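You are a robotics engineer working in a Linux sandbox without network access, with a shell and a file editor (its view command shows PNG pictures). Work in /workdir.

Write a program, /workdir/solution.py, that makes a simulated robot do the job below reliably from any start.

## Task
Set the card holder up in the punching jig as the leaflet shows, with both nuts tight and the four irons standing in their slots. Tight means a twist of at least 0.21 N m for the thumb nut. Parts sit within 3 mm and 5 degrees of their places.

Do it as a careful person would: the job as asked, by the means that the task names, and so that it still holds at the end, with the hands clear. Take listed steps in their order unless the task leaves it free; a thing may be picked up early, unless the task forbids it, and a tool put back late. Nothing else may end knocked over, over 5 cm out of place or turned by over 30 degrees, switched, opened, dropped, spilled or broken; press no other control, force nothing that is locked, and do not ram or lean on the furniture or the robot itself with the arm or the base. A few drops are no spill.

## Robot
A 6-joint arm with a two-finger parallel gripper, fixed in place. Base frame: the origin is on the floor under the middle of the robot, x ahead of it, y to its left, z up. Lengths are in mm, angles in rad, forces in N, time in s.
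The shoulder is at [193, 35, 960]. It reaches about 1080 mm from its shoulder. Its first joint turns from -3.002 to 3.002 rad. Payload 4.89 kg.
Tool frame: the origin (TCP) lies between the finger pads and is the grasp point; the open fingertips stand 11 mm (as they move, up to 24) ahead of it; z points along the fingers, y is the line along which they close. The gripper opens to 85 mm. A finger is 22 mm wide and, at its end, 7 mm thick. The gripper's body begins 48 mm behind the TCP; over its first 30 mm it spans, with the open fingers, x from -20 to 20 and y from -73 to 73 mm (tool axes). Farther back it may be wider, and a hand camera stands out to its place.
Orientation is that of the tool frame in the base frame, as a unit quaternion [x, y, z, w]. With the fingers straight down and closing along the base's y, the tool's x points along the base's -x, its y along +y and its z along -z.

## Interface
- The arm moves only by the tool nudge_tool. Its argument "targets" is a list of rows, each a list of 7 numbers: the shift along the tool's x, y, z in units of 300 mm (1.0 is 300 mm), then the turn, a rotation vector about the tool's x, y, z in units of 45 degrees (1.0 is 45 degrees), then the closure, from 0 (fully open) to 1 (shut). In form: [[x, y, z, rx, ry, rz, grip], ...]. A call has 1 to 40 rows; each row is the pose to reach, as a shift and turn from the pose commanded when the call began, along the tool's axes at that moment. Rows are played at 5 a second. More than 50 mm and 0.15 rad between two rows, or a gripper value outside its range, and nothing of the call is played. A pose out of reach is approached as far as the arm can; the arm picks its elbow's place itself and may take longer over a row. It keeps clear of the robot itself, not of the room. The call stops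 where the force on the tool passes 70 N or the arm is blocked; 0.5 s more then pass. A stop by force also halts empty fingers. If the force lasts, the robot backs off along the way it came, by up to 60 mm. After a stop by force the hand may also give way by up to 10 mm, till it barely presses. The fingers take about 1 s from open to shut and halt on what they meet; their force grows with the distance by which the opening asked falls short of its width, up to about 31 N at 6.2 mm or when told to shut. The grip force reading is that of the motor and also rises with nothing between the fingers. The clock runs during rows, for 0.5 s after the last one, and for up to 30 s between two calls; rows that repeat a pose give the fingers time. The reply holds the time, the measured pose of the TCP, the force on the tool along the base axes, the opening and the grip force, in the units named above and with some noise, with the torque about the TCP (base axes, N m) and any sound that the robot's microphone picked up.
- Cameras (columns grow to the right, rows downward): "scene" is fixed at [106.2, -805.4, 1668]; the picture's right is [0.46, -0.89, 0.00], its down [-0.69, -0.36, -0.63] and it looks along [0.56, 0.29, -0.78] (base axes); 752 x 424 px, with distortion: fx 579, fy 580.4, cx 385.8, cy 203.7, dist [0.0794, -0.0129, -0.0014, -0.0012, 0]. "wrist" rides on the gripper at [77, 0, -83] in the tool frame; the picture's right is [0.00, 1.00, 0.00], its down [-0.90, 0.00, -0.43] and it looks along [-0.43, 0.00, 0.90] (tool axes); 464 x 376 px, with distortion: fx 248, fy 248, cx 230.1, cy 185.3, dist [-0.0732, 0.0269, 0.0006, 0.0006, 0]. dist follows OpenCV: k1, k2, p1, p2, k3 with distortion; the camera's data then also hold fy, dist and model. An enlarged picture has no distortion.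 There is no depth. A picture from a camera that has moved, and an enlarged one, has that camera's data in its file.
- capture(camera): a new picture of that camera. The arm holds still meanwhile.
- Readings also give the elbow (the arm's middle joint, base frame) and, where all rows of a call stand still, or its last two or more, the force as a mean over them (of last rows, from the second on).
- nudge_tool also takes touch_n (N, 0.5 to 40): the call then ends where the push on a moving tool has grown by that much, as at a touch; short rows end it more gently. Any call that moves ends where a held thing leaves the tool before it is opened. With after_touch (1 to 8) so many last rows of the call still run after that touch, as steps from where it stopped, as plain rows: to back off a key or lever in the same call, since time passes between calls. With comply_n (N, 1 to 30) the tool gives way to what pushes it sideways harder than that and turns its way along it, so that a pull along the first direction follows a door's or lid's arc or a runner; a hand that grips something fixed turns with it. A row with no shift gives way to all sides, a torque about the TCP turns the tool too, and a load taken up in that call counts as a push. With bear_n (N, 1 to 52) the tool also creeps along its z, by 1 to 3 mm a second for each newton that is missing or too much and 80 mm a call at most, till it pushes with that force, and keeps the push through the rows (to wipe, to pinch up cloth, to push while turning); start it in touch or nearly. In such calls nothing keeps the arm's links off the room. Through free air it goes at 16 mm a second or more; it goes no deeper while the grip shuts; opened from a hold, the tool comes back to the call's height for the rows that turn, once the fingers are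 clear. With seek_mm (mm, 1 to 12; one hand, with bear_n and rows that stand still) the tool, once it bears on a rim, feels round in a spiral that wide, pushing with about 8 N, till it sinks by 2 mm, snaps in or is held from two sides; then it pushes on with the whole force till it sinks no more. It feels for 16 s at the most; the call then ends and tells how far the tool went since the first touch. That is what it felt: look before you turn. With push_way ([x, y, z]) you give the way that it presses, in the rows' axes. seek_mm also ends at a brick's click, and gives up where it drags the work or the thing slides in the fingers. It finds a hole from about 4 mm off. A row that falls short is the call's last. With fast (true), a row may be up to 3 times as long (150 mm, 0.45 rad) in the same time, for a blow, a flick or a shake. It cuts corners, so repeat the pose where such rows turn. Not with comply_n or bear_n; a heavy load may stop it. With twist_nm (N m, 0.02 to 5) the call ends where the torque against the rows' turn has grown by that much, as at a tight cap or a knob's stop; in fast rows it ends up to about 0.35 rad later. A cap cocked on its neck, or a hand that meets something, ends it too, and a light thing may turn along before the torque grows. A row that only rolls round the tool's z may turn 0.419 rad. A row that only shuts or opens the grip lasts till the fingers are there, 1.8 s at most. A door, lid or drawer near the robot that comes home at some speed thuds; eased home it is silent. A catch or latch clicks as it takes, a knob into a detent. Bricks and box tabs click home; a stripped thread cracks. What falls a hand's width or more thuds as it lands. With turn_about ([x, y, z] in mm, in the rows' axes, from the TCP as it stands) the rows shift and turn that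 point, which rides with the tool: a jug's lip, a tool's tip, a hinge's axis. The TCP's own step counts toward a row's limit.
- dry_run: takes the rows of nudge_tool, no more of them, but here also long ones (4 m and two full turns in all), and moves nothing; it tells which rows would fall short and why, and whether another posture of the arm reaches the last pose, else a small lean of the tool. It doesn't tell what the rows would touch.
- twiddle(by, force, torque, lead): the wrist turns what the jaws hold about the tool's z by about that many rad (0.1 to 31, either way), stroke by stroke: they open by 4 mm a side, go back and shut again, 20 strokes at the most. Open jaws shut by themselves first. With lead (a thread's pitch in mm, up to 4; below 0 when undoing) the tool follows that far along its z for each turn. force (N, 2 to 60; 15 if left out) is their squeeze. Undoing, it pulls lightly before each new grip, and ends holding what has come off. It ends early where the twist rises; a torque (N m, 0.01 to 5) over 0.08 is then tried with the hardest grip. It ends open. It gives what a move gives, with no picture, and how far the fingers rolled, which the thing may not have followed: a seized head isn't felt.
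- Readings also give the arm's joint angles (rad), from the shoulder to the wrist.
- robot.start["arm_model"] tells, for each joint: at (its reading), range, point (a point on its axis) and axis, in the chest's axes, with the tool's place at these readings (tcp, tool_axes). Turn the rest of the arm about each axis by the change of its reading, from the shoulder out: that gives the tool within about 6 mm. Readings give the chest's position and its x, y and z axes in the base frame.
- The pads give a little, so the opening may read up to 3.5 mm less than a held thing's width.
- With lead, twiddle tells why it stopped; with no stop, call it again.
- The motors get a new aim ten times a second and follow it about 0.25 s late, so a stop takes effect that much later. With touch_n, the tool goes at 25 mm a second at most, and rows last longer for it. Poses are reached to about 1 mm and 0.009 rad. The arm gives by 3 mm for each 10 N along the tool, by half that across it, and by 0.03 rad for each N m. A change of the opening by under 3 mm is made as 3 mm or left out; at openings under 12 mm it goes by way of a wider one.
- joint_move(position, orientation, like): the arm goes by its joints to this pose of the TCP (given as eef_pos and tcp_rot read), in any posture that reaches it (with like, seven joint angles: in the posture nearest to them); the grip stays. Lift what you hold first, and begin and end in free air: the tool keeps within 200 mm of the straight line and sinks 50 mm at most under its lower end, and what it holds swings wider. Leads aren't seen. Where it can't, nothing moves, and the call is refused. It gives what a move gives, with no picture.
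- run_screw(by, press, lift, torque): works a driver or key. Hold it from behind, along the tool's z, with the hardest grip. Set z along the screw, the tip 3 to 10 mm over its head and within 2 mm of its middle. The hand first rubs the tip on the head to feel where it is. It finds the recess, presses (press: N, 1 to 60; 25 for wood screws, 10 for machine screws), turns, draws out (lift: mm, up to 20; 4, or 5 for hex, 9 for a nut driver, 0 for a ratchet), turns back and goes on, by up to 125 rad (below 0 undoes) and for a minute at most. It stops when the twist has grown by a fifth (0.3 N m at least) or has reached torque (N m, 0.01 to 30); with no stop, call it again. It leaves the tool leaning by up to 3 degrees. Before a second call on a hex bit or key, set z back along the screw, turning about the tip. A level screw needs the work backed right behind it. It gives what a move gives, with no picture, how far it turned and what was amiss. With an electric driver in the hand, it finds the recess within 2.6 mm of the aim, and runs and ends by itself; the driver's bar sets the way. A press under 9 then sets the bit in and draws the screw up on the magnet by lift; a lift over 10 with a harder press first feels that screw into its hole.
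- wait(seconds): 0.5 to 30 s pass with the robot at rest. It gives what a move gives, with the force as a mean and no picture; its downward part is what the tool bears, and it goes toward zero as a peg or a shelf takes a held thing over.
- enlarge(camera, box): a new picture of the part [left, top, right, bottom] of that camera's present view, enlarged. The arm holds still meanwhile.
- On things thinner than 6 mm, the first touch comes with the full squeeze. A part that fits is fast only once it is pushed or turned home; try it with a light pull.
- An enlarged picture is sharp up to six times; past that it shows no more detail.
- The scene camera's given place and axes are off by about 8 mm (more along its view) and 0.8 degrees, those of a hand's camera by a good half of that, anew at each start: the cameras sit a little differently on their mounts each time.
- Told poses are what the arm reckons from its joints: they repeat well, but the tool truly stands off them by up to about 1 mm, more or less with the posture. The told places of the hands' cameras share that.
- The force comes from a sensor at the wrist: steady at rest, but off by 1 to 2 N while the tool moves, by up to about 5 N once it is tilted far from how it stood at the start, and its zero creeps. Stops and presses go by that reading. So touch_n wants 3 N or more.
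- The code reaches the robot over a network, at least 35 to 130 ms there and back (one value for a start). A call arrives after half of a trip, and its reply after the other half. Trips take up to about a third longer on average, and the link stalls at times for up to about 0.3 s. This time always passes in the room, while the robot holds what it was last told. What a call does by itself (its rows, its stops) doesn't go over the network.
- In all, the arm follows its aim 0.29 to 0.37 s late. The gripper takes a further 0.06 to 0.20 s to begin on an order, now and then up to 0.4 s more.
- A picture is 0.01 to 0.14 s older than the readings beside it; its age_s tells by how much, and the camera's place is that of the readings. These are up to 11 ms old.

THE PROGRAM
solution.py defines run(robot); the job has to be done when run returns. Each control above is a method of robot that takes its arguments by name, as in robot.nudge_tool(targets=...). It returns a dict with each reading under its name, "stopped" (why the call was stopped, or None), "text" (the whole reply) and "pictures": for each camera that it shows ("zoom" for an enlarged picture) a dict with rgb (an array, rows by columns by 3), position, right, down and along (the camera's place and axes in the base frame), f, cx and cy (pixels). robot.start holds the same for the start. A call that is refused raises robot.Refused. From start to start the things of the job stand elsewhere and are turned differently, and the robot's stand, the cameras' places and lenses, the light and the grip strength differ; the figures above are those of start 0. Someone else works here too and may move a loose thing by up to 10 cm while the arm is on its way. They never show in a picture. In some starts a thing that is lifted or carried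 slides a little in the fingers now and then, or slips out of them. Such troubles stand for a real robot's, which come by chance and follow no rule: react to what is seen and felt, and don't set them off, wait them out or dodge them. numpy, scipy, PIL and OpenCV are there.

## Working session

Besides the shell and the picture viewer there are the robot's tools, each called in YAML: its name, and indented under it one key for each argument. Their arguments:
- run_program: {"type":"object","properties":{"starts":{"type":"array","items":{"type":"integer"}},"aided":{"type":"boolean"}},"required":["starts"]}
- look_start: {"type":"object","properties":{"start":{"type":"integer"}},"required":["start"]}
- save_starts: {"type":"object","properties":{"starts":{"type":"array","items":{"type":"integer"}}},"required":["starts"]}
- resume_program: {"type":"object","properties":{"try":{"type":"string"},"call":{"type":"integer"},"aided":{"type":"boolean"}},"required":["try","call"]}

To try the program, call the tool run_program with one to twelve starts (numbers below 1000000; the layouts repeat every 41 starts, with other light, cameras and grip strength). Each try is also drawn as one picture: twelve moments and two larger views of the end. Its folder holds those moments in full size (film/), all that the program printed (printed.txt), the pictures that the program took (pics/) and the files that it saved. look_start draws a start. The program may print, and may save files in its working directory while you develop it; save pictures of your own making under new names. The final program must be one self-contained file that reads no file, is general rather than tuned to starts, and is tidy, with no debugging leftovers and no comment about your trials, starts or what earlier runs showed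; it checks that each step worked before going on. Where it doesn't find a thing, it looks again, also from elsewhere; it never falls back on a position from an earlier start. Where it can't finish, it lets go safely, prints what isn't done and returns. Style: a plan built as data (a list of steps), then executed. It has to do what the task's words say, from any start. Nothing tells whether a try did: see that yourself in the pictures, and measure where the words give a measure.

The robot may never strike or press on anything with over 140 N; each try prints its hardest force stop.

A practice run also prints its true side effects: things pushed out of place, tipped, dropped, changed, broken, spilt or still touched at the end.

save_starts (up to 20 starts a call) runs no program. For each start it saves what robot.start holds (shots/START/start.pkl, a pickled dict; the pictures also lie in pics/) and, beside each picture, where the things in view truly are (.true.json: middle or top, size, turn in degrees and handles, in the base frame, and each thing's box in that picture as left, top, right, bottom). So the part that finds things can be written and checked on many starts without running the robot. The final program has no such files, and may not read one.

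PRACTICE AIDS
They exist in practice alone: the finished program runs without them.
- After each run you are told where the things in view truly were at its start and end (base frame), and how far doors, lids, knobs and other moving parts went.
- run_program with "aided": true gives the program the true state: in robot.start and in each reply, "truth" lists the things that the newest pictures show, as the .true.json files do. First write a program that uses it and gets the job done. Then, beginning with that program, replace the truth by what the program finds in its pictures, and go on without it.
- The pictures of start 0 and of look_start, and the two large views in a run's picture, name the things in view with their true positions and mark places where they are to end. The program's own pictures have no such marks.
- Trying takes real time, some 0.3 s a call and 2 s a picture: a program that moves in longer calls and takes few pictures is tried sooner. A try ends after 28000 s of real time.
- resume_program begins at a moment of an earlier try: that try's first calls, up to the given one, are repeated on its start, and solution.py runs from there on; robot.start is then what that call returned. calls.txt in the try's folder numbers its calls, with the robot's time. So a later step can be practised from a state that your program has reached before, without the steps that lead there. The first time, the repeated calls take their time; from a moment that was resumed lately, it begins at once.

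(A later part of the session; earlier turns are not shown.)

```bash
cd /workdir && cat src/c_*.py src/d_*.py
```

```text
# ---------------------------------------------------------------- pictures


class View:
    """One picture, with the camera's place corrected by the error of its mount."""

    def __init__(self, picture, mount=np.zeros(6)):
        self.rgb = picture["rgb"].astype(np.float32)
        u, _, vt = np.linalg.svd(np.array([picture["right"], picture["down"], picture["along"]]).T)
        self.told = frame(picture["position"], u @ vt)
        self.focal = np.array([picture["f"], picture.get("fy", picture["f"])])
        self.centre = np.array([picture["cx"], picture["cy"]])
        self.dist = picture.get("dist", np.zeros(5))
        self.remount(mount)

    def remount(self, mount):
        self.camera = stepped(self.told, mount)
        self.eye = self.camera[:3, 3]

    def project(self, points):
        local = (np.asarray(points, float) - self.eye) @ self.camera[:3, :3]
        flat = local[..., :2] / np.maximum(local[..., 2:], 1.0)
        if np.any(self.dist):
            square = np.minimum((flat ** 2).sum(-1, keepdims=True), 2.0)
            flat = flat * (1 + self.dist[0] * square + self.dist[1] * square ** 2)
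        return flat * self.focal + self.centre

    def shows(self, pixels, margin=3):
        size = np.array(self.rgb.shape[1::-1])
        return ((pixels > margin) & (pixels < size - 1 - margin)).all(-1)

    def sample(self, pixels):
        pixels = pixels.astype(np.float32)
        return cv2.remap(self.rgb, pixels[..., 0], pixels[..., 1], cv2.INTER_LINEAR, borderMode=cv2.BORDER_REPLICATE)


def tones(rgb):
    """Log colours: steps in them do not depend on the exposure or the colour cast."""
    return np.log(rgb + 12.0)


@dataclass
class Outline:
    """Points on a part's edges, in its frame."""
    points: np.ndarray
    along: np.ndarray       # the edge's direction
    outward: np.ndarray     # away from the part
    wall: np.ndarray        # height of the wall below, whose foot is the edge seen from outside
    tints: np.ndarray = None    # mixes of log colours, one of which falls across the edge

    def hollow(self):
        return replace(self, outward=-self.outward)

    def tinted(self, *tints):
        return replace(self, tints=np.array(tints, float))

    def seen(self, eye):
        """The edges of walls that face the eye move down to the wall's foot."""
        facing = ((eye - self.points) * self.outward).sum(1) > 0
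        return replace(self, points=self.points - np.outer(facing * self.wall, UP))


class Solid:
    """A part made of convex pieces, each given by its corners. Marks are edges that show within
    its silhouette; below the cut it goes on, or is hidden."""

    def __init__(self, pieces, spacing, tints, marks=(), cut=-math.inf):
        self.pieces, self.spacing, self.tints, self.marks, self.cut = pieces, spacing, np.array(tints, float), marks, cut
        self.points, self.wall = np.concatenate(pieces), np.zeros(1)

    def seen(self, eye):
        """The silhouette from this place."""
        ahead = unit(self.points.mean(0) - eye)
        right = unit(np.cross(ahead, (0.36, 0.48, 0.8)))
        plane = np.linalg.norm(eye) * np.array([right, np.cross(right, ahead)]).T

        def flat(points):
            return (points - eye) @ plane / ((points - eye) @ ahead)[:, None]

        hulls = [piece[cv2.convexHull(flat(piece).astype(np.float32), returnPoints=False)[:, 0]] for piece in self.pieces]
        sides = [(corners, unit(np.roll(corners, -1, 0) - corners)[:, ::-1] * (1, -1)) for corners in map(flat, hulls)]
        points, along = [], []
        for k, hull in enumerate(hulls):
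            edges = np.roll(hull, -1, 0) - hull
            marks = np.r_[0, np.cumsum(np.linalg.norm(np.roll(sides[k][0], -1, 0) - sides[k][0], axis=1))]
            stops = np.arange(self.spacing / 2, marks[-1], self.spacing)
            edge = np.searchsorted(marks, stops) - 1
            spots = hull[edge] + edges[edge] * ((stops - marks[edge]) / np.diff(marks)[edge])[:, None]
            free = spots[:, 2] > self.cut
            for corners, normals in sides[:k] + sides[k + 1:]:
                free &= (flat(spots) @ normals.T - (corners * normals).sum(1)).max(1) > 0.1
            points.append(spots[free])
            along.append(unit(edges[edge][free]))
        points, along = np.concatenate(points), np.concatenate(along)
        silhouette = Outline(points, along, unit(np.cross(points - eye, along)), np.zeros(len(points)))
        return joined([silhouette, *self.marks]).tinted(*self.tints)


def slabs(*sections, at=(0, 0)):
    """The corners of level rectangles, each given by half its length and width, and its height."""
    return np.array([(at[0] + i * half_x, at[1] + j * half_y, z) for half_x, half_y, z in sections for i in (-1, 1) for j in (-1, 1)])


def drum(radius, top, foot):
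    return np.concatenate([ring(radius, 32, (0, 0, z)).points for z in (top, foot)])


def curve(points, wall=0.0, face=UP):
    """An edge through these points, running anticlockwise round a face."""
    points = np.asarray(points, float)
    along = unit(np.gradient(points, axis=0))
    return Outline(points, along, np.cross(along, face), np.full(len(points), float(wall)))


def line(a, b, spacing, margin=0.0, wall=0.0, face=UP):
    a, b = np.array(a, float), np.array(b, float)
    length = np.linalg.norm(b - a)
    shares = np.linspace(margin, length - margin, max(2, int((length - 2 * margin) / spacing) + 1)) / length
    return curve(a + shares[:, None] * (b - a), wall, face)


def joined(outlines):
    return Outline(*(np.concatenate([getattr(each, name) for each in outlines]) for name in ("points", "along", "outward", "wall")))


def box(half_x, half_y, spacing, margin, at=(0, 0, 0), wall=0.0):
    corners = np.array([(-half_x, -half_y, 0), (half_x, -half_y, 0), (half_x, half_y, 0), (-half_x, half_y, 0)]) + at
    return joined([line(corners[k - 1], corners[k], spacing, margin, wall) for k in range(4)])


def ring(radius, count, at=(0, 0, 0), wall=0.0, arc=2 * math.pi):
    angles = math.pi + ((np.arange(count) + 0.5) / count - 0.5) * arc
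    outward = np.c_[np.cos(angles), np.sin(angles), np.zeros(count)]
    return Outline(outward * radius + at, np.cross(UP, outward), outward, np.full(count, float(wall)))


def trace(view, outline, pose, reach):
    """Look for the edge within reach (mm) of each point. Returns the points, where in the picture
    their edges are, the edges' normals there, which were found, and the pixels to a mm."""
    outline = outline.seen(carry(np.linalg.inv(pose), view.eye))
    points = outline.points
    pixels = view.project(carry(pose, points))
    along = unit(view.project(carry(pose, points + 0.1 * outline.along)) - pixels)
    normals = along[:, ::-1] * (1, -1)
    normals *= np.sign(((view.project(carry(pose, points + 0.1 * outline.outward)) - pixels) * normals).sum(1))[:, None]
    scale = view.focal[0] / np.linalg.norm(pose[:3, 3] - view.eye)
    span = math.ceil(max(2.0, reach * scale))
    offsets = np.arange(-span - 3, span + 3.01, 0.5)
    across = pixels[:, None] + normals[:, None] * offsets[None, :, None]
    colours = sum(view.sample(across + k * along[:, None]) for k in (-2, -1, 0, 1, 2)) / 5
    slope = 2 * gaussian_filter1d(colours, 2.0, axis=1, order=1, mode="nearest")
    fall = (-(slope / (colours + 12.0)) @ outline.tints.T).max(2)
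    steep = np.linalg.norm(slope, axis=2)
    rows = np.arange(len(points))
    peak = (fall * np.exp(-0.5 * (offsets / span) ** 2))[:, 6:-6].argmax(1) + 6
    near = peak[:, None] + np.arange(-3, 4)
    best = near[rows, steep[rows[:, None], near].argmax(1)]
    before, top, after = (steep[rows, best + k] for k in (-1, 0, 1))
    found_at = offsets[best] + 0.5 * np.clip(0.5 * (before - after) / np.minimum(before - 2 * top + after, -1e-6), -1, 1)
    found = view.shows(pixels) & (fall[rows, peak] > 0.018) & (top > 1.5)
    return points, pixels + normals * found_at[:, None], normals, found, scale


def solve(misses, sigmas, start, softness):
    """Robust least squares; sigmas tell how far each unknown is likely to be from zero."""
    sigmas, values = np.asarray(sigmas, float), np.array(start, float)
    free = np.flatnonzero(sigmas)
    for _ in range(4):
        miss = misses(values)
        slopes = np.stack([(misses(values + 1e-3 * sigmas * (np.arange(len(sigmas)) == k)) - miss) / 1e-3 for k in free], 1)
        weights = 1 / (softness ** 2 + miss ** 2) / (1 + (miss / (3 * softness)) ** 2)
        normal = slopes.T @ (slopes * weights[:, None]) + np.eye(len(free))
        values[free] -= sigmas[free] * np.linalg.solve(normal, slopes.T @ (weights * miss) + values[free] / sigmas[free])
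    return values


def edge_misses(views, traces, pose):
    """How far (mm) the traced edges lie from where the pose puts them."""
    return np.concatenate([((view.project(carry(pose, points[found])) - edges[found]) * normals[found]).sum(1) / scale
                           for view, (points, edges, normals, found, scale) in zip(views, traces)])


def agreement(views, traces, pose):
    """The share of the outline that lies on edges, among the edges of the direction that fares worst."""
    within = max(0.35, 0.9 / min(scale for *_, scale in traces))
    ways = np.concatenate([normals[found] for _, _, normals, found, _ in traces])[np.abs(edge_misses(views, traces, pose)) < within]
    whole = np.concatenate([normals * np.where(view.shows(edges), 1.0, 0.4)[:, None]
                            for view, (_, edges, normals, *_) in zip(views, traces)])
    return float(np.linalg.eigvals(np.linalg.solve(whole.T @ whole + 1e-6 * np.eye(2), ways.T @ ways)).real.min())


def refine(views, shape, guess, sigmas, reach, about=None):
    """Fit a shape to the pictures, by shifts and turns in its own frame or in another.
    Returns its pose and how well it agrees with them."""
    about, step = guess if about is None else about, np.zeros(6)

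    def posed(step):
        return stepped(about, step) @ seen_from(about, guess)

    for span in [reach * 0.55 ** k for k in range(8) if reach * 0.55 ** k > 0.6] + [0.6, 0.6]:
        traces = [trace(view, shape, posed(step), span) for view in views]
        step = solve(lambda values: edge_misses(views, traces, posed(values)), sigmas, step, span / 4)
    return posed(step), agreement(views, traces, posed(step))


def calibrate(views, outline, guess):
    """Find the error of the hand camera's mount, and the pose of a level part that all the views show."""
    values = np.zeros(9)

    def posed(values):
        for view in views:
            view.remount(values[:6])
        return stepped(guess, np.r_[values[6:8], 0, 0, 0, values[8]])

    for span in (9, 6, 3.5, 2, 1, 0.7):
        traces = [trace(view, outline, posed(values), span) for view in views]
        values = solve(lambda values: edge_misses(views, traces, posed(values)), [4] * 3 + [0.01] * 3 + [10, 10, 0.05], values, span / 4)
    return values[:6], posed(values), agreement(views, traces, posed(values))


def plan_view(view, centre, half, cell):
    """The picture as a map of the level plane through centre, and which of its cells the camera sees."""
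    steps = np.arange(-half, half + 1) * cell
    pixels = view.project(np.stack([*np.meshgrid(steps, steps), np.zeros((len(steps),) * 2)], -1) + centre)
    blur = 0.4 * cell * view.focal[0] / np.linalg.norm(centre - view.eye)
    rgb = cv2.GaussianBlur(view.rgb, (0, 0), blur) if blur > 0.5 else view.rgb
    pixels = np.clip(pixels, -10, 10000).astype(np.float32)
    return cv2.remap(rgb, pixels[..., 0], pixels[..., 1], cv2.INTER_LINEAR, borderMode=cv2.BORDER_REPLICATE), view.shows(pixels)


def edge_maps(rgb, seen, tint, directions):
    """For each direction, how clearly the tint falls that way at or beside each cell."""
    feature = cv2.GaussianBlur((tones(rgb) @ tint).astype(np.float32), (0, 0), 0.8)
    fall = -np.stack(np.gradient(feature)[::-1], -1)
    size = np.linalg.norm(fall, axis=-1) + 1e-6
    clear = seen * size ** 2 / (size ** 2 + 0.05 ** 2)
    maps = []
    for angle in np.arange(directions) * 2 * math.pi / directions:
        agree = np.maximum(0, fall @ (math.cos(angle), math.sin(angle)) / size) ** 8
        maps.append(cv2.blur(cv2.dilate((clear * agree).astype(np.float32), np.ones((3, 3))), (2, 2)))
    return np.array(maps)


def stencil(shape, pose, eye, centre, cell, directions):
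    """Some points of the outline, cast from the eye on the map round centre: their cells and the directions that they face."""
    outline = shape.seen(carry(np.linalg.inv(pose), eye))
    picks = np.linspace(0, len(outline.points) - 1, min(len(outline.points), 64)).astype(int)

    def cast(points):
        rays = carry(pose, points[picks]) - eye
        return (eye - centre + rays * (centre[2] - eye[2]) / rays[:, 2:])[:, :2]

    points = cast(outline.points)
    ways = (cast(outline.points + 0.1 * outline.along) - points)[:, ::-1] * (1, -1)
    ways *= np.sign(((cast(outline.points + 0.1 * outline.outward) - points) * ways).sum(1))[:, None]
    bins = np.rint(np.arctan2(ways[:, 1], ways[:, 0]) / (2 * math.pi) * directions).astype(int) % directions
    return np.rint(np.clip(points / cell, -150, 150)).astype(int), bins


def search(views, shape, poses, radius, cell, count):
    """The likeliest among these poses, each moved level by up to radius. Returns them with their scores, from 0 to 1."""
    directions, inner = 24, math.ceil(radius / cell)
    centre = np.mean([middle_of(shape, pose) for pose in poses], axis=0) - shape.wall.mean() / 2 * UP
    eyes = [view.eye if radius < 0.4 * np.linalg.norm(view.eye - centre) else centre + 1e4 * UP for view in views]
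    stencils = [[stencil(shape, pose, eye, centre, cell, directions) for eye in eyes] for pose in poses]
    rim, side = max(np.abs(cells).max() for each in stencils for cells, _ in each) + 1, 2 * inner + 1
    maps = [np.max([edge_maps(rgb, seen, tint, directions) for tint in shape.tints], axis=0)
            for rgb, seen in (plan_view(view, centre, inner + rim, cell) for view in views)]
    best, which = np.zeros((side, side), np.float32), np.zeros((side, side), int)
    for index, each in enumerate(stencils):
        score = sum(sum(edges[k, y:y + side, x:x + side] for k, (x, y) in zip(bins, cells + rim)) / len(bins)
                    for edges, (cells, bins) in zip(maps, each)) / len(views)
        which[score > best] = index
        best = np.maximum(best, score)
    found = []
    for _ in range(count):
        row, column = np.unravel_index(best.argmax(), best.shape)
        shift = level((column - inner - 0.5) * cell, (row - inner - 0.5) * cell, 0)
        found.append((shift @ poses[which[row, column]], float(best[row, column])))
        cv2.circle(best, (int(column), int(row)), max(2, round(0.4 * rim)), 0, -1)
    return found


def middle_of(shape, pose):
    return carry(pose, (shape.points.min(0) + shape.points.max(0)) / 2)


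def size_of(shape):
    return float(np.linalg.norm(shape.points - middle_of(shape, np.eye(4)), axis=1).max())


def grain(shape):
    """The cell of a map and the step in yaw that suit a shape's size."""
    cell = float(np.clip(min(size_of(shape) / 25, np.ptp(shape.points[:, :2], axis=0).min() / 6), 0.7, 3.0))
    return cell, 1.5 * cell / size_of(shape)


def swung(shape, pose, swing):
    """The pose, turned by steps up to swing either way about the vertical through the shape's middle."""
    step, middle = grain(shape)[1], middle_of(shape, pose)
    count = round(swing / step)
    return [level(*middle, k * step) @ level(*-middle) @ pose for k in range(-count, count + 1)]


def locate(views, shape, guess, sigmas, radius, swing, about=None):
    """The best fit within radius and swing of the guess, and its agreement."""
    fits = [refine(views, shape, guess, sigmas, 3.0, about)]
    if fits[0][1] < 0.75:
        cell = grain(shape)[0]
        fits += [refine(views, shape, pose, sigmas, 2.5 * cell, about)
                 for pose, _ in search(views, shape, swung(shape, guess, swing), radius, cell, 3)]
    return max(fits, key=lambda fit: fit[1])
```

```bash
cd /workdir && cat src/e_*.py
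```

```text
# ---------------------------------------------------------------- the things

USUAL_BENCH = 750.0
TRAY_FLOOR = 5.0
HOLDER_DEPTH = 27.0
STUD = (54.55, -14.0)
STUD_TOP = 36.4
SLEEVE_TOP = 40.1
THREAD_PITCH = 1.25
NUT_TOP = 54.8
NUT_RUN = 8.0           # from resting on the stud to tight
STEEP = 0.55            # a lean of the hand beyond this is for parts that have fallen over
SNUG = 0.12             # N m at which a nut bears
TIGHT = 0.3             # N m that the nuts are given
TIGHT_ENOUGH = 0.245    # N m that will do where the fingers slip first; 0.21 is asked


def patch(half_x, half_y, z, at=(0, 0), spacing=14.0):
    """Points all over a level rectangle."""
    xs, ys = (np.linspace(-half, half, math.ceil(2 * half / spacing) + 1) for half in (half_x, half_y))
    return np.array([(at[0] + x, at[1] + y, z) for x in xs for y in ys])


def relief(*blocks):
    """Close points on the tops of blocks, each given by its middle, half its length and width, and its top."""
    return np.concatenate([patch(half_x, half_y, z, (x, y), 4.0) for x, y, half_x, half_y, z in blocks])


def rim(half_x, half_y):
    return [block for side in (-1, 1) for block in ((side * (half_x - 2), 0, 2, half_y, 0), (0, side * (half_y - 2), half_x, 2, 0))]


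@dataclass(frozen=True, eq=False)
class Fixture:
    """The jig or a tray."""
    name: str
    outline: Outline
    height: float
    score: float        # the least that a true sighting gets
    relief: np.ndarray


@dataclass(frozen=True)
class Grip:
    width: float
    opening: float      # on the way in
    release: float      # on letting go
    depth: float        # of the fingertips under the top face
    squeeze: float = FULL_GAP
    offset: float = 0.0     # along the part's y
    turn: float = 0.0       # of the hand from the part's x


@dataclass(frozen=True, eq=False)
class Kind:
    name: str
    outline: Outline
    half: tuple         # half its length and width
    height: float
    period: float       # the turn after which it is the same again; 0 if it is round
    grip: Grip
    tray: Fixture
    homes: tuple        # where the tray keeps it: x and y, and its top's height over the bench
    slack: float        # how far over its seat it may be let go
    guide: float = STUD_TOP     # the top of what guides it to its seat
    front: Outline = None       # what the hand camera sees of it in the fingers
    crest: np.ndarray = None    # its highest points
    body: Solid = None          # all of it, if it can fall over
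    falls: tuple = ()           # the tilts and rolls at which it then lies
    neck: float = 0.0           # how far under its top it is then gripped
    sway: float = 0.0           # how far it may lean where it stands
    play: tuple = (2.5, 0.07)   # how far it may seem shifted and turned from its seat
    sure: float = 0.4           # the least agreement at which it counts as seen
    warmth: tuple = (-9, 9)     # the range of its log ratio of red to blue

    def top(self):
        return patch(*self.half, 0) if self.crest is None else self.crest

    def hull(self):
        return np.concatenate([self.top(), patch(*self.half, -self.height)])

    def purchase(self):
        """How far it can slide down in the fingers before it leaves them."""
        return self.grip.depth + self.top()[:, 2].max()

    def is_iron(self):
        return self.height > 100

    def slop(self):
        """How it may differ from a guess where it stands."""
        return 3, 3, 0.4, self.sway, self.sway, 0.04 if self.period else 0

    def shape(self, pose):
        """What is to be seen of it from above when it lies so."""
        return self.body if fallen(pose) else self.outline

    def shape_in_hand(self, hold):
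        """What is to be seen of it when it is held so."""
        askew = abs(hold[1, 1]) < 0.7 if self.is_iron() else lean_of(hold) > STEEP
        return self.body if askew and self.body else self.front or self.outline

    def resting(self, tilt=0.0, roll=0.0):
        """Its pose from the spot under its middle, with its foot the way of x if it is tilted."""
        pose = stepped(np.eye(4), (0, 0, 0, 0, -tilt, 0)) @ level(0, 0, self.height / 2, roll)
        return raised(pose, -carry(pose, self.body.points if self.body else self.hull())[:, 2].min())


def fallen(pose):
    return tilt_of(pose) > 0.5


def pocket_outline():
    xs = np.linspace(47, -47, 24)
    return joined([line((-50, 19, 0), (-50, -19, 0), 4, 4, 1.5), line((-50, -19, 0), (50, -19, 0), 4, 5, 1.5),
                   line((50, -19, 0), (50, 19, 0), 4, 4, 1.5), curve(np.c_[xs, 15 - 4 * np.cos(xs * math.pi / 50), 0 * xs], 1.5)])


def iron_front(blade):
    """The edges of an iron seen along its blade, of which this is half the width."""
    edges = [((x, -half, z), (x, half, z), spacing)
             for x, half, z, spacing in ((4, 2.8, -1, 0.8), (-4, 3.2, -1, 0.8), (-4, 1.2, -60, 0.6), (-blade, 1.2, -70.3, 0.6))]
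    for side in (-1, 1):
        edges += [((-4, 4 * side, -37), (-4, 4 * side, -55), 2), ((-4, 3.8 * side, -57.5), (-4, 2.4 * side, -65), 1.5),
                  ((-blade, 1.8 * side, -72), (-blade, 1.8 * side, -92), 2.5)]
    return joined([line(a, b, spacing, face=(-1, 0, 0)) for a, b, spacing in edges]).tinted(*ANY_STEP)


def iron_body(blade):
    return Solid([slabs((4, 4, 0), (4, 4, -56.5), (4, 3.3, -60.5)),
                  slabs((4, 3.3, -60.5), (blade, 1.8, -70.3), (blade, 1.8, -94), (blade - 0.5, 0.5, -104.5))], 2.0, ANY_STEP)


def iron(name, blade, places):
    handle = Solid([slabs((4, 4, -0.8), (4, 4, -36))], 1.2, ANY_STEP, [box(4, 4, 1.2, 0.8, (0, 0, -0.8))], cut=-35)
    return Kind(name, handle, (blade, 4), 105, math.pi,
                Grip(8, 18, 20, 26), IRON_TRAY, tuple((x, -49, 110) for x in places), 12.0, SLEEVE_TOP, iron_front(blade),
                body=iron_body(blade), falls=((math.pi / 2, 0), (math.pi / 2, math.pi / 2)), neck=22, sway=0.04, play=(4.6, 0.25), sure=0.58,
                warmth=(-9, 0.15))


ANY_STEP = [sign * np.array(tint) for tint in ((0.4, 0.4, 0.4), (1, 0, -1), (1, -1, 0)) for sign in (1, -1)]
BRASS, GREEN, YELLOW = (0, 1.2, -0.6), (0, 0.7, 0), (0, 1, -1)
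SLEEVES = [((side * 45.5, 19, 0), 5.37, 10.47) for side in (-1, 1)] + [((side * 16, -28, 0), 14.45, 5.38) for side in (-1, 1)]
STUD_TOPS = joined([ring(3.4, 16, (side * STUD[0], STUD[1], STUD_TOP - 0.5)) for side in (-1, 1)]).tinted((0.7, 0, 0))

JIG = Fixture("punching jig", box(84.9, 54.9, 4, 5, wall=13).tinted((-1, 1.1, 0)), 14, 0.55,
              relief((0, 0, 85, 55, 0), *((x, y, 3, 3, 23) for x in (-36, 36) for y in (-37, 37)),
                     *((side * STUD[0], STUD[1], 3, 3, STUD_TOP) for side in (-1, 1))))
LEATHER_TRAY = Fixture("leather tray", box(194.3, 64.3, 8, 12, wall=12).tinted((0.5, 0, 0)), 12, 0.77,
                       relief(*rim(194, 64), *((x, 0, 5, 24, 1) for x in (-28, 28)), *((x, 0, 5, 11, 0.5) for x in (97, 153))))
IRON_TRAY = Fixture("iron tray", box(149.3, 79.3, 8, 12, wall=12).tinted((0.5, 0, 0)), 12, 0.77,
                    relief(*rim(149, 79), (-70, 10, 50, 5, -1), (-70, 52, 30, 4, -1), *((x, -45, 4, 4, 1) for x in (-115, -65)),
                           *((x, -49, half, 8, 20) for x, half in ((-15, 12), (30, 16), (75, 12), (120, 16)))))

PAD = Kind("punching pad", joined([box(50, 32, 5, 3, wall=wall) for wall in (0, 10)]).tinted((0, 0, 1)), (50, 32), 10, math.pi,
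           Grip(64, 78, 72, 7.5), LEATHER_TRAY, ((-125, 0, 15),), 7.0, warmth=(-9, 0.35))
BACK = Kind("tan back panel", box(50, 34, 4, 5, wall=1.5).tinted((1, 0, -1)), (50, 34), 2, math.pi,
            Grip(68, 80, 75, 5, squeeze=3), LEATHER_TRAY, ((0, 0, 15),), 2.5, warmth=(0.85, 9))
POCKET = Kind("brown pocket panel", pocket_outline().tinted((0, -1, 0), (1, -1, 0)), (50, 19), 2, 2 * math.pi,
              Grip(31, 48, 36, 4.3, squeeze=3, offset=-3.5), LEATHER_TRAY, ((125, 0, 14.5),), 3.8, warmth=(0.45, 9))
PLATE = Kind("clear guide plate",
             Solid([slabs((x, y, 0), (x, y, -20.6), at=at) for at, x, y in SLEEVES], 2.5, [GREEN, YELLOW],
                   [box(x - 1.72, y - 1.72, 2, 0.7, at).hollow() for at, x, y in SLEEVES]),
             (66, 34), 26.1, 2 * math.pi, Grip(20, 34, 30, 1.5, offset=2, turn=math.pi / 2), IRON_TRAY, ((-70, 30, 35.6),), 3.0,
             crest=np.concatenate([patch(x, y, 0, at) for at, x, y in SLEEVES] + [patch(8, 8, 15.3, (0, 2))]))
WASHER = Kind("fibre washer", ring(9, 32, wall=4).tinted((1, -1.2, 0)), (7, 7), 4, 0,
              Grip(18, 30, 23, 5), IRON_TRAY, ((-115, -45, 17), (-65, -45, 17)), 10.0)
NUT = Kind("thumb nut", joined([ring(13.6, 40), ring(4.45, 16).hollow()]).tinted(BRASS), (11, 11), 31, 0,
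           Grip(28, 40, 40, 12), IRON_TRAY, ((50, 35, 36), (110, 35, 36)), 2.5,
           front=joined([ring(13.6, 40), ring(4.45, 16).hollow(), ring(8, 14, (0, 0, -31), arc=2.4)]).tinted(BRASS),
           body=Solid([drum(13.7, 0, -12), drum(8, -12, -31)], 1.5, [YELLOW]), falls=((1.28, 0), (math.pi, 0)), neck=6, play=(4, 0))
NARROW = iron("narrow stitching iron", 7, (-15, 75))
WIDE = iron("wide stitching iron", 11, (30, 120))
KINDS = (PAD, BACK, POCKET, PLATE, WASHER, NUT, NARROW, WIDE)

# The leaflet leans back behind the iron tray; these points, in that tray's frame, cover it with some room to spare.
LEAFLET = np.array([(x, 95 - 0.2 * x + back, min(265, 1.37 * back) - IRON_TRAY.height)
                    for x in range(-140, 341, 20) for back in range(0, 241, 15)])


@lru_cache(maxsize=None)
def hand_points(gap):
    """Points on the hand and its camera, in the tool's frame."""
    fingers = [patch(half_x, out / 2, z, (0, side * (gap + out) / 2))
               for side in (-1, 1) for half_x, out, z in ((11, 8, tip_reach(gap)), (11, 10, 3), (14, 22, -15), (14, 26, -32))]
    body = [patch(*section) for section in ((20, max(55, gap / 2 + 31), -48), (38, 60, -80), (42, 45, -115), (42, 42, -150))]
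    return np.concatenate(fingers + body + [patch(28, 25, z, (72, 0)) for z in (-62, -100)])


@lru_cache(maxsize=None)
def fingertip_points(*gaps):
    """Close points on the ends of the fingers at these openings, in the tool's frame."""
    return np.concatenate([patch(11, 3.5, tip_reach(gap) - back, (0, side * (gap / 2 + 3.5)), 4.0)
                           for gap in gaps for side in (-1, 1) for back in (0, 8, 16, 24)])


def clearance(points, tops, slack):
    """The least room between these points and the things under these tops."""
    return float(np.maximum(cdist(points[:, :2], tops[:, :2]) - slack, points[:, 2:] - tops[:, 2]).min(initial=99))


@lru_cache(maxsize=None)
def pinch(width, lean, below, above):
    """The leaning tool's pose when its pads reach so far below the origin, and are centred on it up to so far above."""
    tool = tool_at((0, 0, 0), 0, lean)
    pad = carry(tool, [(x, 0, tip_reach(width) - back) for x in range(-11, 12) for back in range(37)])
    lowest = pad[:, 2].min()
    return level(-pad[pad[:, 2] < lowest + below + above, 0].mean(), 0, -below - lowest) @ tool


def grasp_of(kind, turn=0.0, lean=0.0, shift=0.0):
    """The tool's pose in the frame of an upright part, turned, leaning and shifted along the part so."""
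    grip = kind.grip
    return level(shift, grip.offset, 0, grip.turn + turn) @ pinch(grip.width, lean, grip.depth, kind.top()[:, 2].max())


@dataclass(eq=False)
class Part:
    """One of the loose things."""
    kind: Kind
    home: np.ndarray                # its place in the tray
    pose: np.ndarray                # where it was last seen or let go
    astray: bool = False            # it lies elsewhere than at home
    lost_near: np.ndarray = None    # where it went missing, as long as it has to be looked for
    blocked: tuple = ()             # poses of the tool that the fingers could not get down to

    def grasp(self, turn, lean, shift):
        """The tool's pose for taking it."""
        kind, tilt, foot = self.kind, tilt_of(self.pose), -self.pose[:3, 2]
        if not fallen(self.pose):
            return self.pose @ grasp_of(kind, turn, lean, shift)
        neck = carry(self.pose, (0, 0, -kind.neck - shift))
        girth = kind.grip.width / 2 * math.sin(tilt) + kind.neck * max(0.0, -math.cos(tilt))
        return level(*neck, math.atan2(foot[1], foot[0]) + turn) @ pinch(kind.grip.width, lean, min(girth - 1.3, 8), girth)

    def hold(self, tool):
        """Its pose in the frame of the tool that takes it, turned so that its -x side faces the hand camera if that makes no odds."""
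        x, y, _ = -carry(seen_from(self.pose, tool), CAMERA_PLACE)
        turn, period = math.atan2(y, x), self.kind.period
        return seen_from(tool, self.pose @ level(0, 0, 0, turn - wrap(turn, period) if period else turn))


@dataclass(frozen=True, eq=False)
class Step:
    action: str
    kind: Kind = None
    seat: np.ndarray = None     # in the jig's frame
    where: str = ""

    def __str__(self):
        return " ".join(filter(None, (self.action, "the", self.where, self.kind.name if self.kind else "bench")))


def on_stud(side, z):
    return level(side * STUD[0], STUD[1], z, math.pi / 2)


SIDES = (("left", -1), ("right", 1))
PLATE_SEAT = level(0, 0, SLEEVE_TOP)
PLAN = [
    Step("survey"),
    *(Step(action, PAD, level(0, 0, 10)) for action in ("lay", "smooth")),
    Step("lay", BACK, level(0, 0, 12)),
    *(Step(action, POCKET, level(0, -14.4, 14)) for action in ("lay", "smooth")),
    Step("lay", PLATE, PLATE_SEAT),
    *(Step("lay", WASHER, on_stud(side, 23.5), where) for where, side in SIDES),
    *(Step(action, NUT, on_stud(side, NUT_TOP + rise), where)
      for where, side in SIDES for action, rise in (("start", NUT_RUN), ("run down", 1))),
    *(Step(action, NUT, on_stud(side, NUT_TOP), where) for action in ("screw home", "tighten", "retighten") for where, side in SIDES),
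    Step("gauge", PLATE, PLATE_SEAT),
    *(Step("stand", NARROW, level(side * 45.5, 19, 117, math.pi / 2), where) for where, side in SIDES),
    *(Step("stand", WIDE, level(side * 16, -28, 119), where) for where, side in SIDES),
]
```

```bash
cd /workdir && cat src/f_*.py
```

```text
# ---------------------------------------------------------------- at the bench

SEEN = 0.3          # the least agreement at which an outline counts as seen
SLIDING = (3, 3, 0, 0, 0, 0.03)     # how the jig or a tray may differ from a guess
FLAT = 2.0          # how high a flat part may stand and still count as lying
STRAY = 250.0       # how far a part may get from where it went missing


def tinge(view, kind, pose):
    """What a wrong colour takes from a sighting's score. A standing iron mirrors the colours round it."""
    if kind.is_iron() and not fallen(pose):
        return 0.0
    core = [(0, 0, -z) for z in range(4, 92, 4)] if kind.is_iron() else patch(0.7 * kind.half[0], 0.3 * kind.half[1], 0, spacing=7)
    red, _, blue = np.median(tones(view.sample(view.project(carry(pose, [core])))[0]), axis=0)
    return 0.5 * abs(red - blue - np.clip(red - blue, *kind.warmth))


class Bench:
    """What is known of the bench, and moving and looking over it."""

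    def __init__(self, robot):
        self.robot, self.arm = robot, Arm(robot)
        self.setbacks = Trouble, robot.Refused, ValueError, cv2.error
        self.lens, self.lens_tool = View(robot.start["pictures"]["wrist"]), self.arm.pose
        self.mount = np.zeros(6)
        self.table = USUAL_BENCH
        self.places = {}
        self.leaflet = np.zeros((0, 3))
        self.loose = []
        self.seated = []
        self.plate_shift = None                 # from its seat, once it lies there
        self.held, self.hold = None, None       # the part in the fingers, and its pose in the tool's frame

    # -------- moving

    def obstacles(self, but=None, on_jig=True):
        """Points on the tops of all that stands on the bench."""
        tops = [self.leaflet] + [carry(part.pose, part.kind.hull()) for part in self.loose if part is not but]
        if JIG in self.places and on_jig:
            jig = self.places[JIG]
            tops += [carry(jig, [(side * STUD[0], STUD[1], STUD_TOP) for side in (-1, 1)])]
            tops += [carry(jig @ step.seat, step.kind.top()) for step in self.seated]
        return np.concatenate(tops)

    def surroundings(self, part):
        """Close points on all that stands round a part and is higher than its underside."""
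        tops = [carry(pose, fixture.relief) for fixture, pose in self.places.items()]
        tops += [carry(pose, patch(*kind.half, 0, spacing=4.0) if kind.crest is None else kind.crest)
                 for kind, pose in [(each.kind, each.pose) for each in self.loose if each is not part]
                 + [(step.kind, self.places[JIG] @ step.seat) for step in self.seated]]
        tops, hull = np.concatenate(tops), carry(part.pose, part.kind.hull())
        under = hull[:, 2].min() - tops[:, 2] if fallen(part.pose) else -part.kind.height - carry(np.linalg.inv(part.pose), tops)[:, 2]
        return tops[(np.linalg.norm(tops[:, :2] - part.pose[:2, 3], axis=1) < 90) & (under < -0.8)]

    def hand(self, tool, gap):
        """Points on the hand, and on the underside of the wrist."""
        outer, inner, across = self.arm.wrist(tool)
        joints = (outer, inner, inner - self.arm.side * across)
        return np.concatenate([carry(tool, hand_points(gap))] + [patch(45, 45, -60, spacing=30) + joint for joint in joints])

    def safe_height(self, tools):
        """The least height of the TCP at which the hand and its load, even if that slides, pass over everything along these poses."""
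        load = carry(self.hold, self.held.kind.hull()) if self.held else np.zeros((0, 3))
        sag = max(0.0, self.held.kind.purchase() - 8) if self.held else 0.0
        tops, height = self.obstacles(), -math.inf
        for tool in (at_height(tool, 0) for tool in tools):
            points = np.concatenate([self.hand(tool, max(self.arm.gap, self.arm.opening)), carry(raised(tool, -sag), load)])
            under = np.where(cdist(points[:, :2], tops[:, :2]) < 17, tops[:, 2], -math.inf).max(1, initial=self.table + 34)
            height = max(height, (under + 10 - points[:, 2]).max())
        return height

    def move(self, *goals, **options):
        why = self.arm.move(*goals, **options)
        if why:
            raise Trouble(f"the arm stopped: {why}")

    def travel(self, goal):
        """Go up, over everything, and down to the goal or to the least safe height over it."""
        arm = self.arm
        goal = at_height(goal, min(max(goal[2, 3], self.safe_height([goal])), arm.ceiling(goal)))
        if goal[2, 3] < self.table + 20:
            raise Trouble("the place is out of reach")
        way = [arm.aim] + arm.path(goal, 15)
        height = self.safe_height(way)
        free = [tool for tool in way if arm.ceiling(tool) > height] or [max(way, key=arm.ceiling)]
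        stops = [at_height(tool, max(tool[2, 3], min(height, arm.ceiling(tool)))) for tool in (way[0], free[0], free[-1], goal)]
        for stop in stops + [goal]:
            if not np.allclose(stop, arm.aim, atol=0.02):
                why = arm.move(stop, stride=20 if apart(stop, arm.aim) < 3 else 30 if self.held else 40)
                if why and not (why == FELL_SHORT and stop is stops[0]):
                    raise Trouble(f"the arm stopped: {why}")

    def vantage(self, place, height, turn=0.0, aside=0.0):
        """The hand so high over a place, or as near to that as the arm reaches."""
        arm = self.arm
        radius, bearing = arm.polar(place)
        for out in np.arange(max(radius, 380), 370, -10):
            spot = (*(arm.axis + out * np.array([math.cos(bearing), math.sin(bearing)])), self.table + height)
            tool = tool_at(spot, arm.shoulder_turn(spot) + turn) @ level(0, aside, 0)
            if arm.reaches(raised(tool, 20)):
                return tool
        raise Trouble("the place is out of reach")

    def overlook(self, place, height, turn=0.0):
        self.travel(self.vantage(place, height, turn))
        return self.look()

    # -------- looking

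    def look(self, points=None, margin=0.0):
        """A picture from the hand camera, enlarged on these points."""
        size = np.array(self.lens.rgb.shape[1::-1])
        centre, half = size / 2, size / 2
        if points is not None:
            self.lens.remount(self.mount)
            points = np.concatenate([points + shift for shift in patch(margin, margin, 0)])
            pixels = self.lens.project(carry(self.lens_tool @ np.linalg.inv(self.arm.pose), points))
            low, high = pixels.min(0) - 6, pixels.max(0) + 6
            half = half / np.clip((size / (high - low)).min(), 1, 6)
            centre = np.clip((low + high) / 2, half, size - half)
        reply = self.robot.enlarge(camera="wrist", box=[int(edge) for edge in np.r_[centre - half, centre + half]])
        return View(reply["pictures"]["zoom"], self.mount)

    def sightings(self, view, fixture, centre, radius, cell):
        poses = [level(*centre, self.table + fixture.height, yaw) for yaw in np.arange(0, math.pi, 0.04)]
        return search([view], fixture.outline, poses, radius, cell, 2)

    def find_fixtures(self, wanted):
        """Follow up what the scene camera shows with the hand camera; with no lead, look from elsewhere.
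        Returns the hand camera's picture of each."""
        arm, found, visited = self.arm, {}, []
        scene, bearing = View(self.robot.capture(camera="scene")["pictures"]["scene"]), arm.polar(arm.pose[:3, 3])[1]
        swings = [0.5, -0.5, 1.0, -1.0, 1.5, -1.5, 2.0, -2.0]
        while swings:
            leads = [(score - fixture.score, pose[:3, 3]) for fixture in wanted if fixture not in found
                     for pose, score in self.sightings(scene, fixture, arm.axis, 1000, 5)
                     if score > fixture.score and all(np.linalg.norm(pose[:2, 3] - spot[:2]) > 60 for spot in visited)]
            if leads:
                spot = max(leads, key=lambda lead: lead[0])[1]
            else:
                way = bearing + swings.pop(0)
                spot = arm.axis + 620 * np.array([math.cos(way), math.sin(way)])
            visited.append(spot)
            view = self.overlook(spot, 310)
            for fixture in set(wanted) - set(found):
                pose, score = self.sightings(view, fixture, arm.pose[:2, 3], 330, 3)[0]
                pose, share = refine([view], fixture.outline, pose, (5, 5, 15, 0, 0, 0.05), 8)
                if score > fixture.score and share > SEEN:
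                    self.places[fixture], found[fixture], bearing = pose, view, arm.polar(pose[:3, 3])[1]
            if len(found) == len(wanted):
                return found
            scene = View(self.robot.capture(camera="scene")["pictures"]["scene"])
        raise Trouble("not found: " + ", ".join(fixture.name for fixture in wanted if fixture not in found))

    def note_tray(self, tray, view):
        """Fit the tray, tell its front from its back by what it keeps, and list its parts."""
        view.remount(self.mount)
        pose = refine([view], tray.outline, at_height(self.places[tray], self.table + tray.height), (5, 5, 0, 0, 0, 0.05), 10)[0]

        def stock(pose):
            homes = [(kind, pose @ level(x, y, z - tray.height)) for kind in KINDS if kind.tray is tray for x, y, z in kind.homes]
            return [Part(kind, home, home) for kind, home in homes]

        def evidence(pose):
            return sum(search([view], part.kind.outline, swung(part.kind.outline, part.pose, 0.05), 10, 1.5, 1)[0][1]
                       for part in stock(pose))

        self.places[tray] = max((pose, pose @ level(0, 0, 0, math.pi)), key=evidence)
        self.loose = [part for part in self.loose if part.kind.tray is not tray] + stock(self.places[tray])

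    def feel(self, spot, stroke=None):
        """How much higher than thought a spot in the jig stands, by a light touch. Where it stands high, it gets the stroke."""
        arm = self.arm
        arm.opening = 0
        self.travel(tool_at(spot, arm.shoulder_turn(spot)))
        self.move(at_height(arm.aim, spot[2] + tip_reach(0) + 20), stride=4, touch_n=4)
        if not arm.move(raised(arm.aim, -45), stride=1.5, touch_n=3):
            raise Trouble("the jig was not felt")
        rise = arm.pose[2, 3] - tip_reach(0) - spot[2]
        if stroke is not None and rise > FLAT:
            self.move(level(*stroke) @ arm.aim, stride=0.8)
        self.move(raised(arm.aim, 50), stride=20)
        arm.opening = FULL_GAP
        return rise

    def survey(self):
        """Find the jig and the trays, and set the hand camera right by the jig."""
        arm, views = self.arm, []
        sights = self.find_fixtures((JIG, LEATHER_TRAY, IRON_TRAY))
        for tray in (LEATHER_TRAY, IRON_TRAY):
            self.note_tray(tray, sights[tray])
        self.leaflet = carry(self.places[IRON_TRAY], LEAFLET)
        jig = self.places[JIG]
        for turn, ahead, aside, height in ((0, -15, 85, 190), (0, -15, -85, 190), (1.3, -15, 0, 150), (-2.2, -15, 0, 150),
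                                           (-1.1, -40, 0, 130), (0, -15, 0, 100)):
            self.travel(tool_at(jig[:3, 3] + height * UP, arm.shoulder_turn(jig[:3, 3]) + turn) @ level(-ahead, aside, 0))
            views.append(self.look(carry(jig, JIG.outline.points), 12))
        self.mount, self.places[JIG], share = calibrate(views, JIG.outline, jig)
        if share < 0.6:
            raise Trouble("the jig did not stay where it was seen")
        jig = raised(self.places[JIG], self.feel(self.places[JIG][:3, 3]))
        self.mount, jig, _ = calibrate(views, JIG.outline, jig)
        self.places[JIG] = max((jig, jig @ level(0, 0, 0, math.pi)),
                               key=lambda pose: refine(views, STUD_TOPS, pose, (1, 1, 1, 0, 0, 0.01), 1.5)[1])
        self.table = jig[2, 3] - JIG.height
        for tray in (LEATHER_TRAY, IRON_TRAY):
            self.note_tray(tray, sights[tray])

    def glance(self, fixture):
        """Look at the jig or a tray from here. Returns its pose, or None if it does not show near its place.
        Once the plate hides the jig's edges, the plate's sleeves tell where the jig is."""
        was, outline, offset = self.places[fixture], fixture.outline, np.eye(4)
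        if fixture is JIG and self.plate_shift is not None:
            outline, offset = PLATE.outline, self.plate_shift @ PLATE_SEAT
        pose, share = locate([self.look(carry(was @ offset, outline.points), 10)], outline, was @ offset, SLIDING, 20, 0.2)
        pose = pose @ np.linalg.inv(offset)
        if apart(pose, was) > 2:
            return pose if share > 0.45 else None
        return pose if share > SEEN else was if share > 0.15 else None

    def follow(self, fixture):
        """Look for the jig or a tray from here, or else from above. Returns its pose, and how far it has moved."""
        was, pose = self.places[fixture], self.glance(fixture)
        for turn in (0, 1.2, -1.2):
            if pose is None:
                view = self.overlook(was[:3, 3], 260 if fixture is JIG else 310, turn)
                fit, share = locate([view], fixture.outline, was, SLIDING, 140, 1.5)
                pose = fit if share > SEEN else None
        if pose is None:
            raise Trouble(f"the {fixture.name} is not to be seen")
        return pose, apart(pose, was) + 85 * abs(wrap(yaw_of(pose) - yaw_of(was)))

    def glance_at_jig(self):
        pose = self.glance(JIG)
        self.places[JIG] = self.places[JIG] if pose is None else pose

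    def travel_to_jig(self, goal):
        """Go to the pose that goal() gives from the jig's place, and see that the jig is still there."""
        for _ in range(4):
            self.travel(goal())
            there = self.arm.aim
            self.places[JIG], way = self.follow(JIG)
            if way < 4:
                return None if self.arm.aim is there else self.travel(goal())
        raise Trouble("the jig does not stay in its place")

    def tray_has_moved(self, tray):
        """See whether the tray is still in its place; if not, its parts have gone along."""
        pose, way = self.follow(tray)
        if way > 8:
            shift, self.places[tray] = pose @ np.linalg.inv(self.places[tray]), pose
            for part in self.loose:
                if part.kind.tray is tray:
                    part.home, part.pose = shift @ part.home, part.pose if part.astray else shift @ part.pose
        return way > 8

    # -------- finding what has gone astray

    def study(self, kind, lead, turn=0.0):
        """Look at a lead from two sides, and from two more if in doubt. Returns the best fit, at any height,
        or None if it is no such part."""
        shape, views = kind.shape(lead), []
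        middle, cell = middle_of(shape, lead), grain(shape)[0]
        for aside in (-35, 35):
            self.travel(self.vantage(middle, middle[2] - self.table + 80 + size_of(shape), turn, aside))
            views.append(self.look(carry(lead, shape.points), 22))

        def hinge(pose):
            return level(*middle_of(shape, pose), math.atan2(pose[1, 2], pose[0, 2]))

        floor = carry(lead, kind.hull())[:, 2].min() - self.table
        rolls = (0, math.pi / 2) if kind.is_iron() and fallen(lead) else (0,)
        tips = np.array([-5, 0, 5] if fallen(lead) else [0]) / size_of(shape)
        poses = [pose for roll, tip in product(rolls, tips) for pose in
                 swung(shape, stepped(hinge(lead), (0, 0, 0, 0, tip, 0)) @ seen_from(hinge(lead), lead) @ level(0, 0, 0, roll), 0.15)]
        leads = [search(views, shape, [raised(pose, rise - floor) for pose in poses], 20, cell, 1)[0] for rise in range(-3, 45, 3)]
        sigmas = (4, 4, 4, 0.01 if fallen(lead) else 0.15, 0.15, 0.06)
        ranked = [pose for pose, _ in sorted(leads, key=lambda lead: -lead[1])]
        fits = [refine(views, shape, pose, sigmas, reach * cell, hinge(pose)) for pose in ranked[:3] for reach in (2.5, 5)]
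        if not fallen(lead):
            fits += [refine(views, shape, upright(pose, 0), (4, 4, 4, 0.005, 0.005, 0.06), cell) for pose in ranked[:5]]
        pose, share = max(fits, key=lambda fit: fit[1])
        margin = share - tinge(views[0], kind, pose)
        margin += search(views, shape, [pose], 1, cell, 1)[0][1] - 1.3 if kind.is_iron() else -kind.sure - 0.14
        if -0.12 < margin < 0 and not turn:
            return self.study(kind, pose, 1.2)
        return pose if margin > 0 else None

    def leads(self, kind, spot, turn):
        """What may be such a part, standing or fallen, in the square of 280 mm round a spot; the likeliest first."""
        self.travel(self.vantage(spot, 240, turn))
        found = []
        for corner in patch(70, 70, self.table, spot[:2], spacing=140):
            view = self.look(patch(75, 75, 12) + corner)
            for fall in kind.falls + ((0, 0),) * (not kind.is_iron()):
                pose = level(*corner) @ raised(kind.resting(*fall), 8)
                shape, swing = kind.shape(pose), math.pi if 0 < fall[0] < math.pi else kind.period / 2
                found += [(each, score - tinge(view, kind, each))
                          for each, score in search([view], shape, swung(shape, pose, swing), 75, grain(shape)[0], 3)]
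        return [pose for pose, score in sorted(found, key=lambda lead: -lead[1])[:6] if score > (0.78 if kind.is_iron() else 0.55)]

    def is_other(self, part, pose):
        """Whether this is where a like part is known to be."""
        others = [each.pose for each in self.loose if each.kind.height == part.kind.height and each is not part]
        others += [self.places[JIG] @ step.seat for step in self.seated if step.kind is part.kind]
        middles = [carry(each, (0, 0, -part.kind.height / 2)) for each in [pose] + others]
        return any(np.linalg.norm((middle - middles[0]) * (1, 1, 0.3)) < 12 for middle in middles[1:])

    def hunt(self, part, seat):
        """Look for a lost part where it lay last and where it was to go, and all round where it went missing."""
        kind, tried = part.kind, []
        self.arm.opening = FULL_GAP

        def leads():
            yield from (pose for pose in (part.pose, seat) if apart(pose, part.lost_near) < 120)
            for x, y, turn in [(0, 0, 0), *product((-110, 110), (-110, 110), [0]), (0, 0, 1.5)]:
                found = self.leads(kind, part.lost_near[:3, 3] + (x, y, 0), turn)
                yield from (pose for pose in found if apart(pose @ level(0, 0, -kind.height / 2), part.lost_near) < STRAY)
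            yield from (part.pose, part.home, seat)

        for lead in leads():
            hull = carry(lead, kind.hull())
            if self.is_other(part, lead) or any(np.abs(hull - each).max() < 6 for each in tried):
                continue
            tried.append(hull)
            pose = self.study(kind, lead)
            if pose is not None and not self.is_other(part, pose):
                part.pose, part.lost_near = pose, None
                part.astray = fallen(pose) or np.linalg.norm((pose - part.home)[:3, 3]) > 5
                return
        raise Trouble(f"the {kind.name} is not to be found")
```

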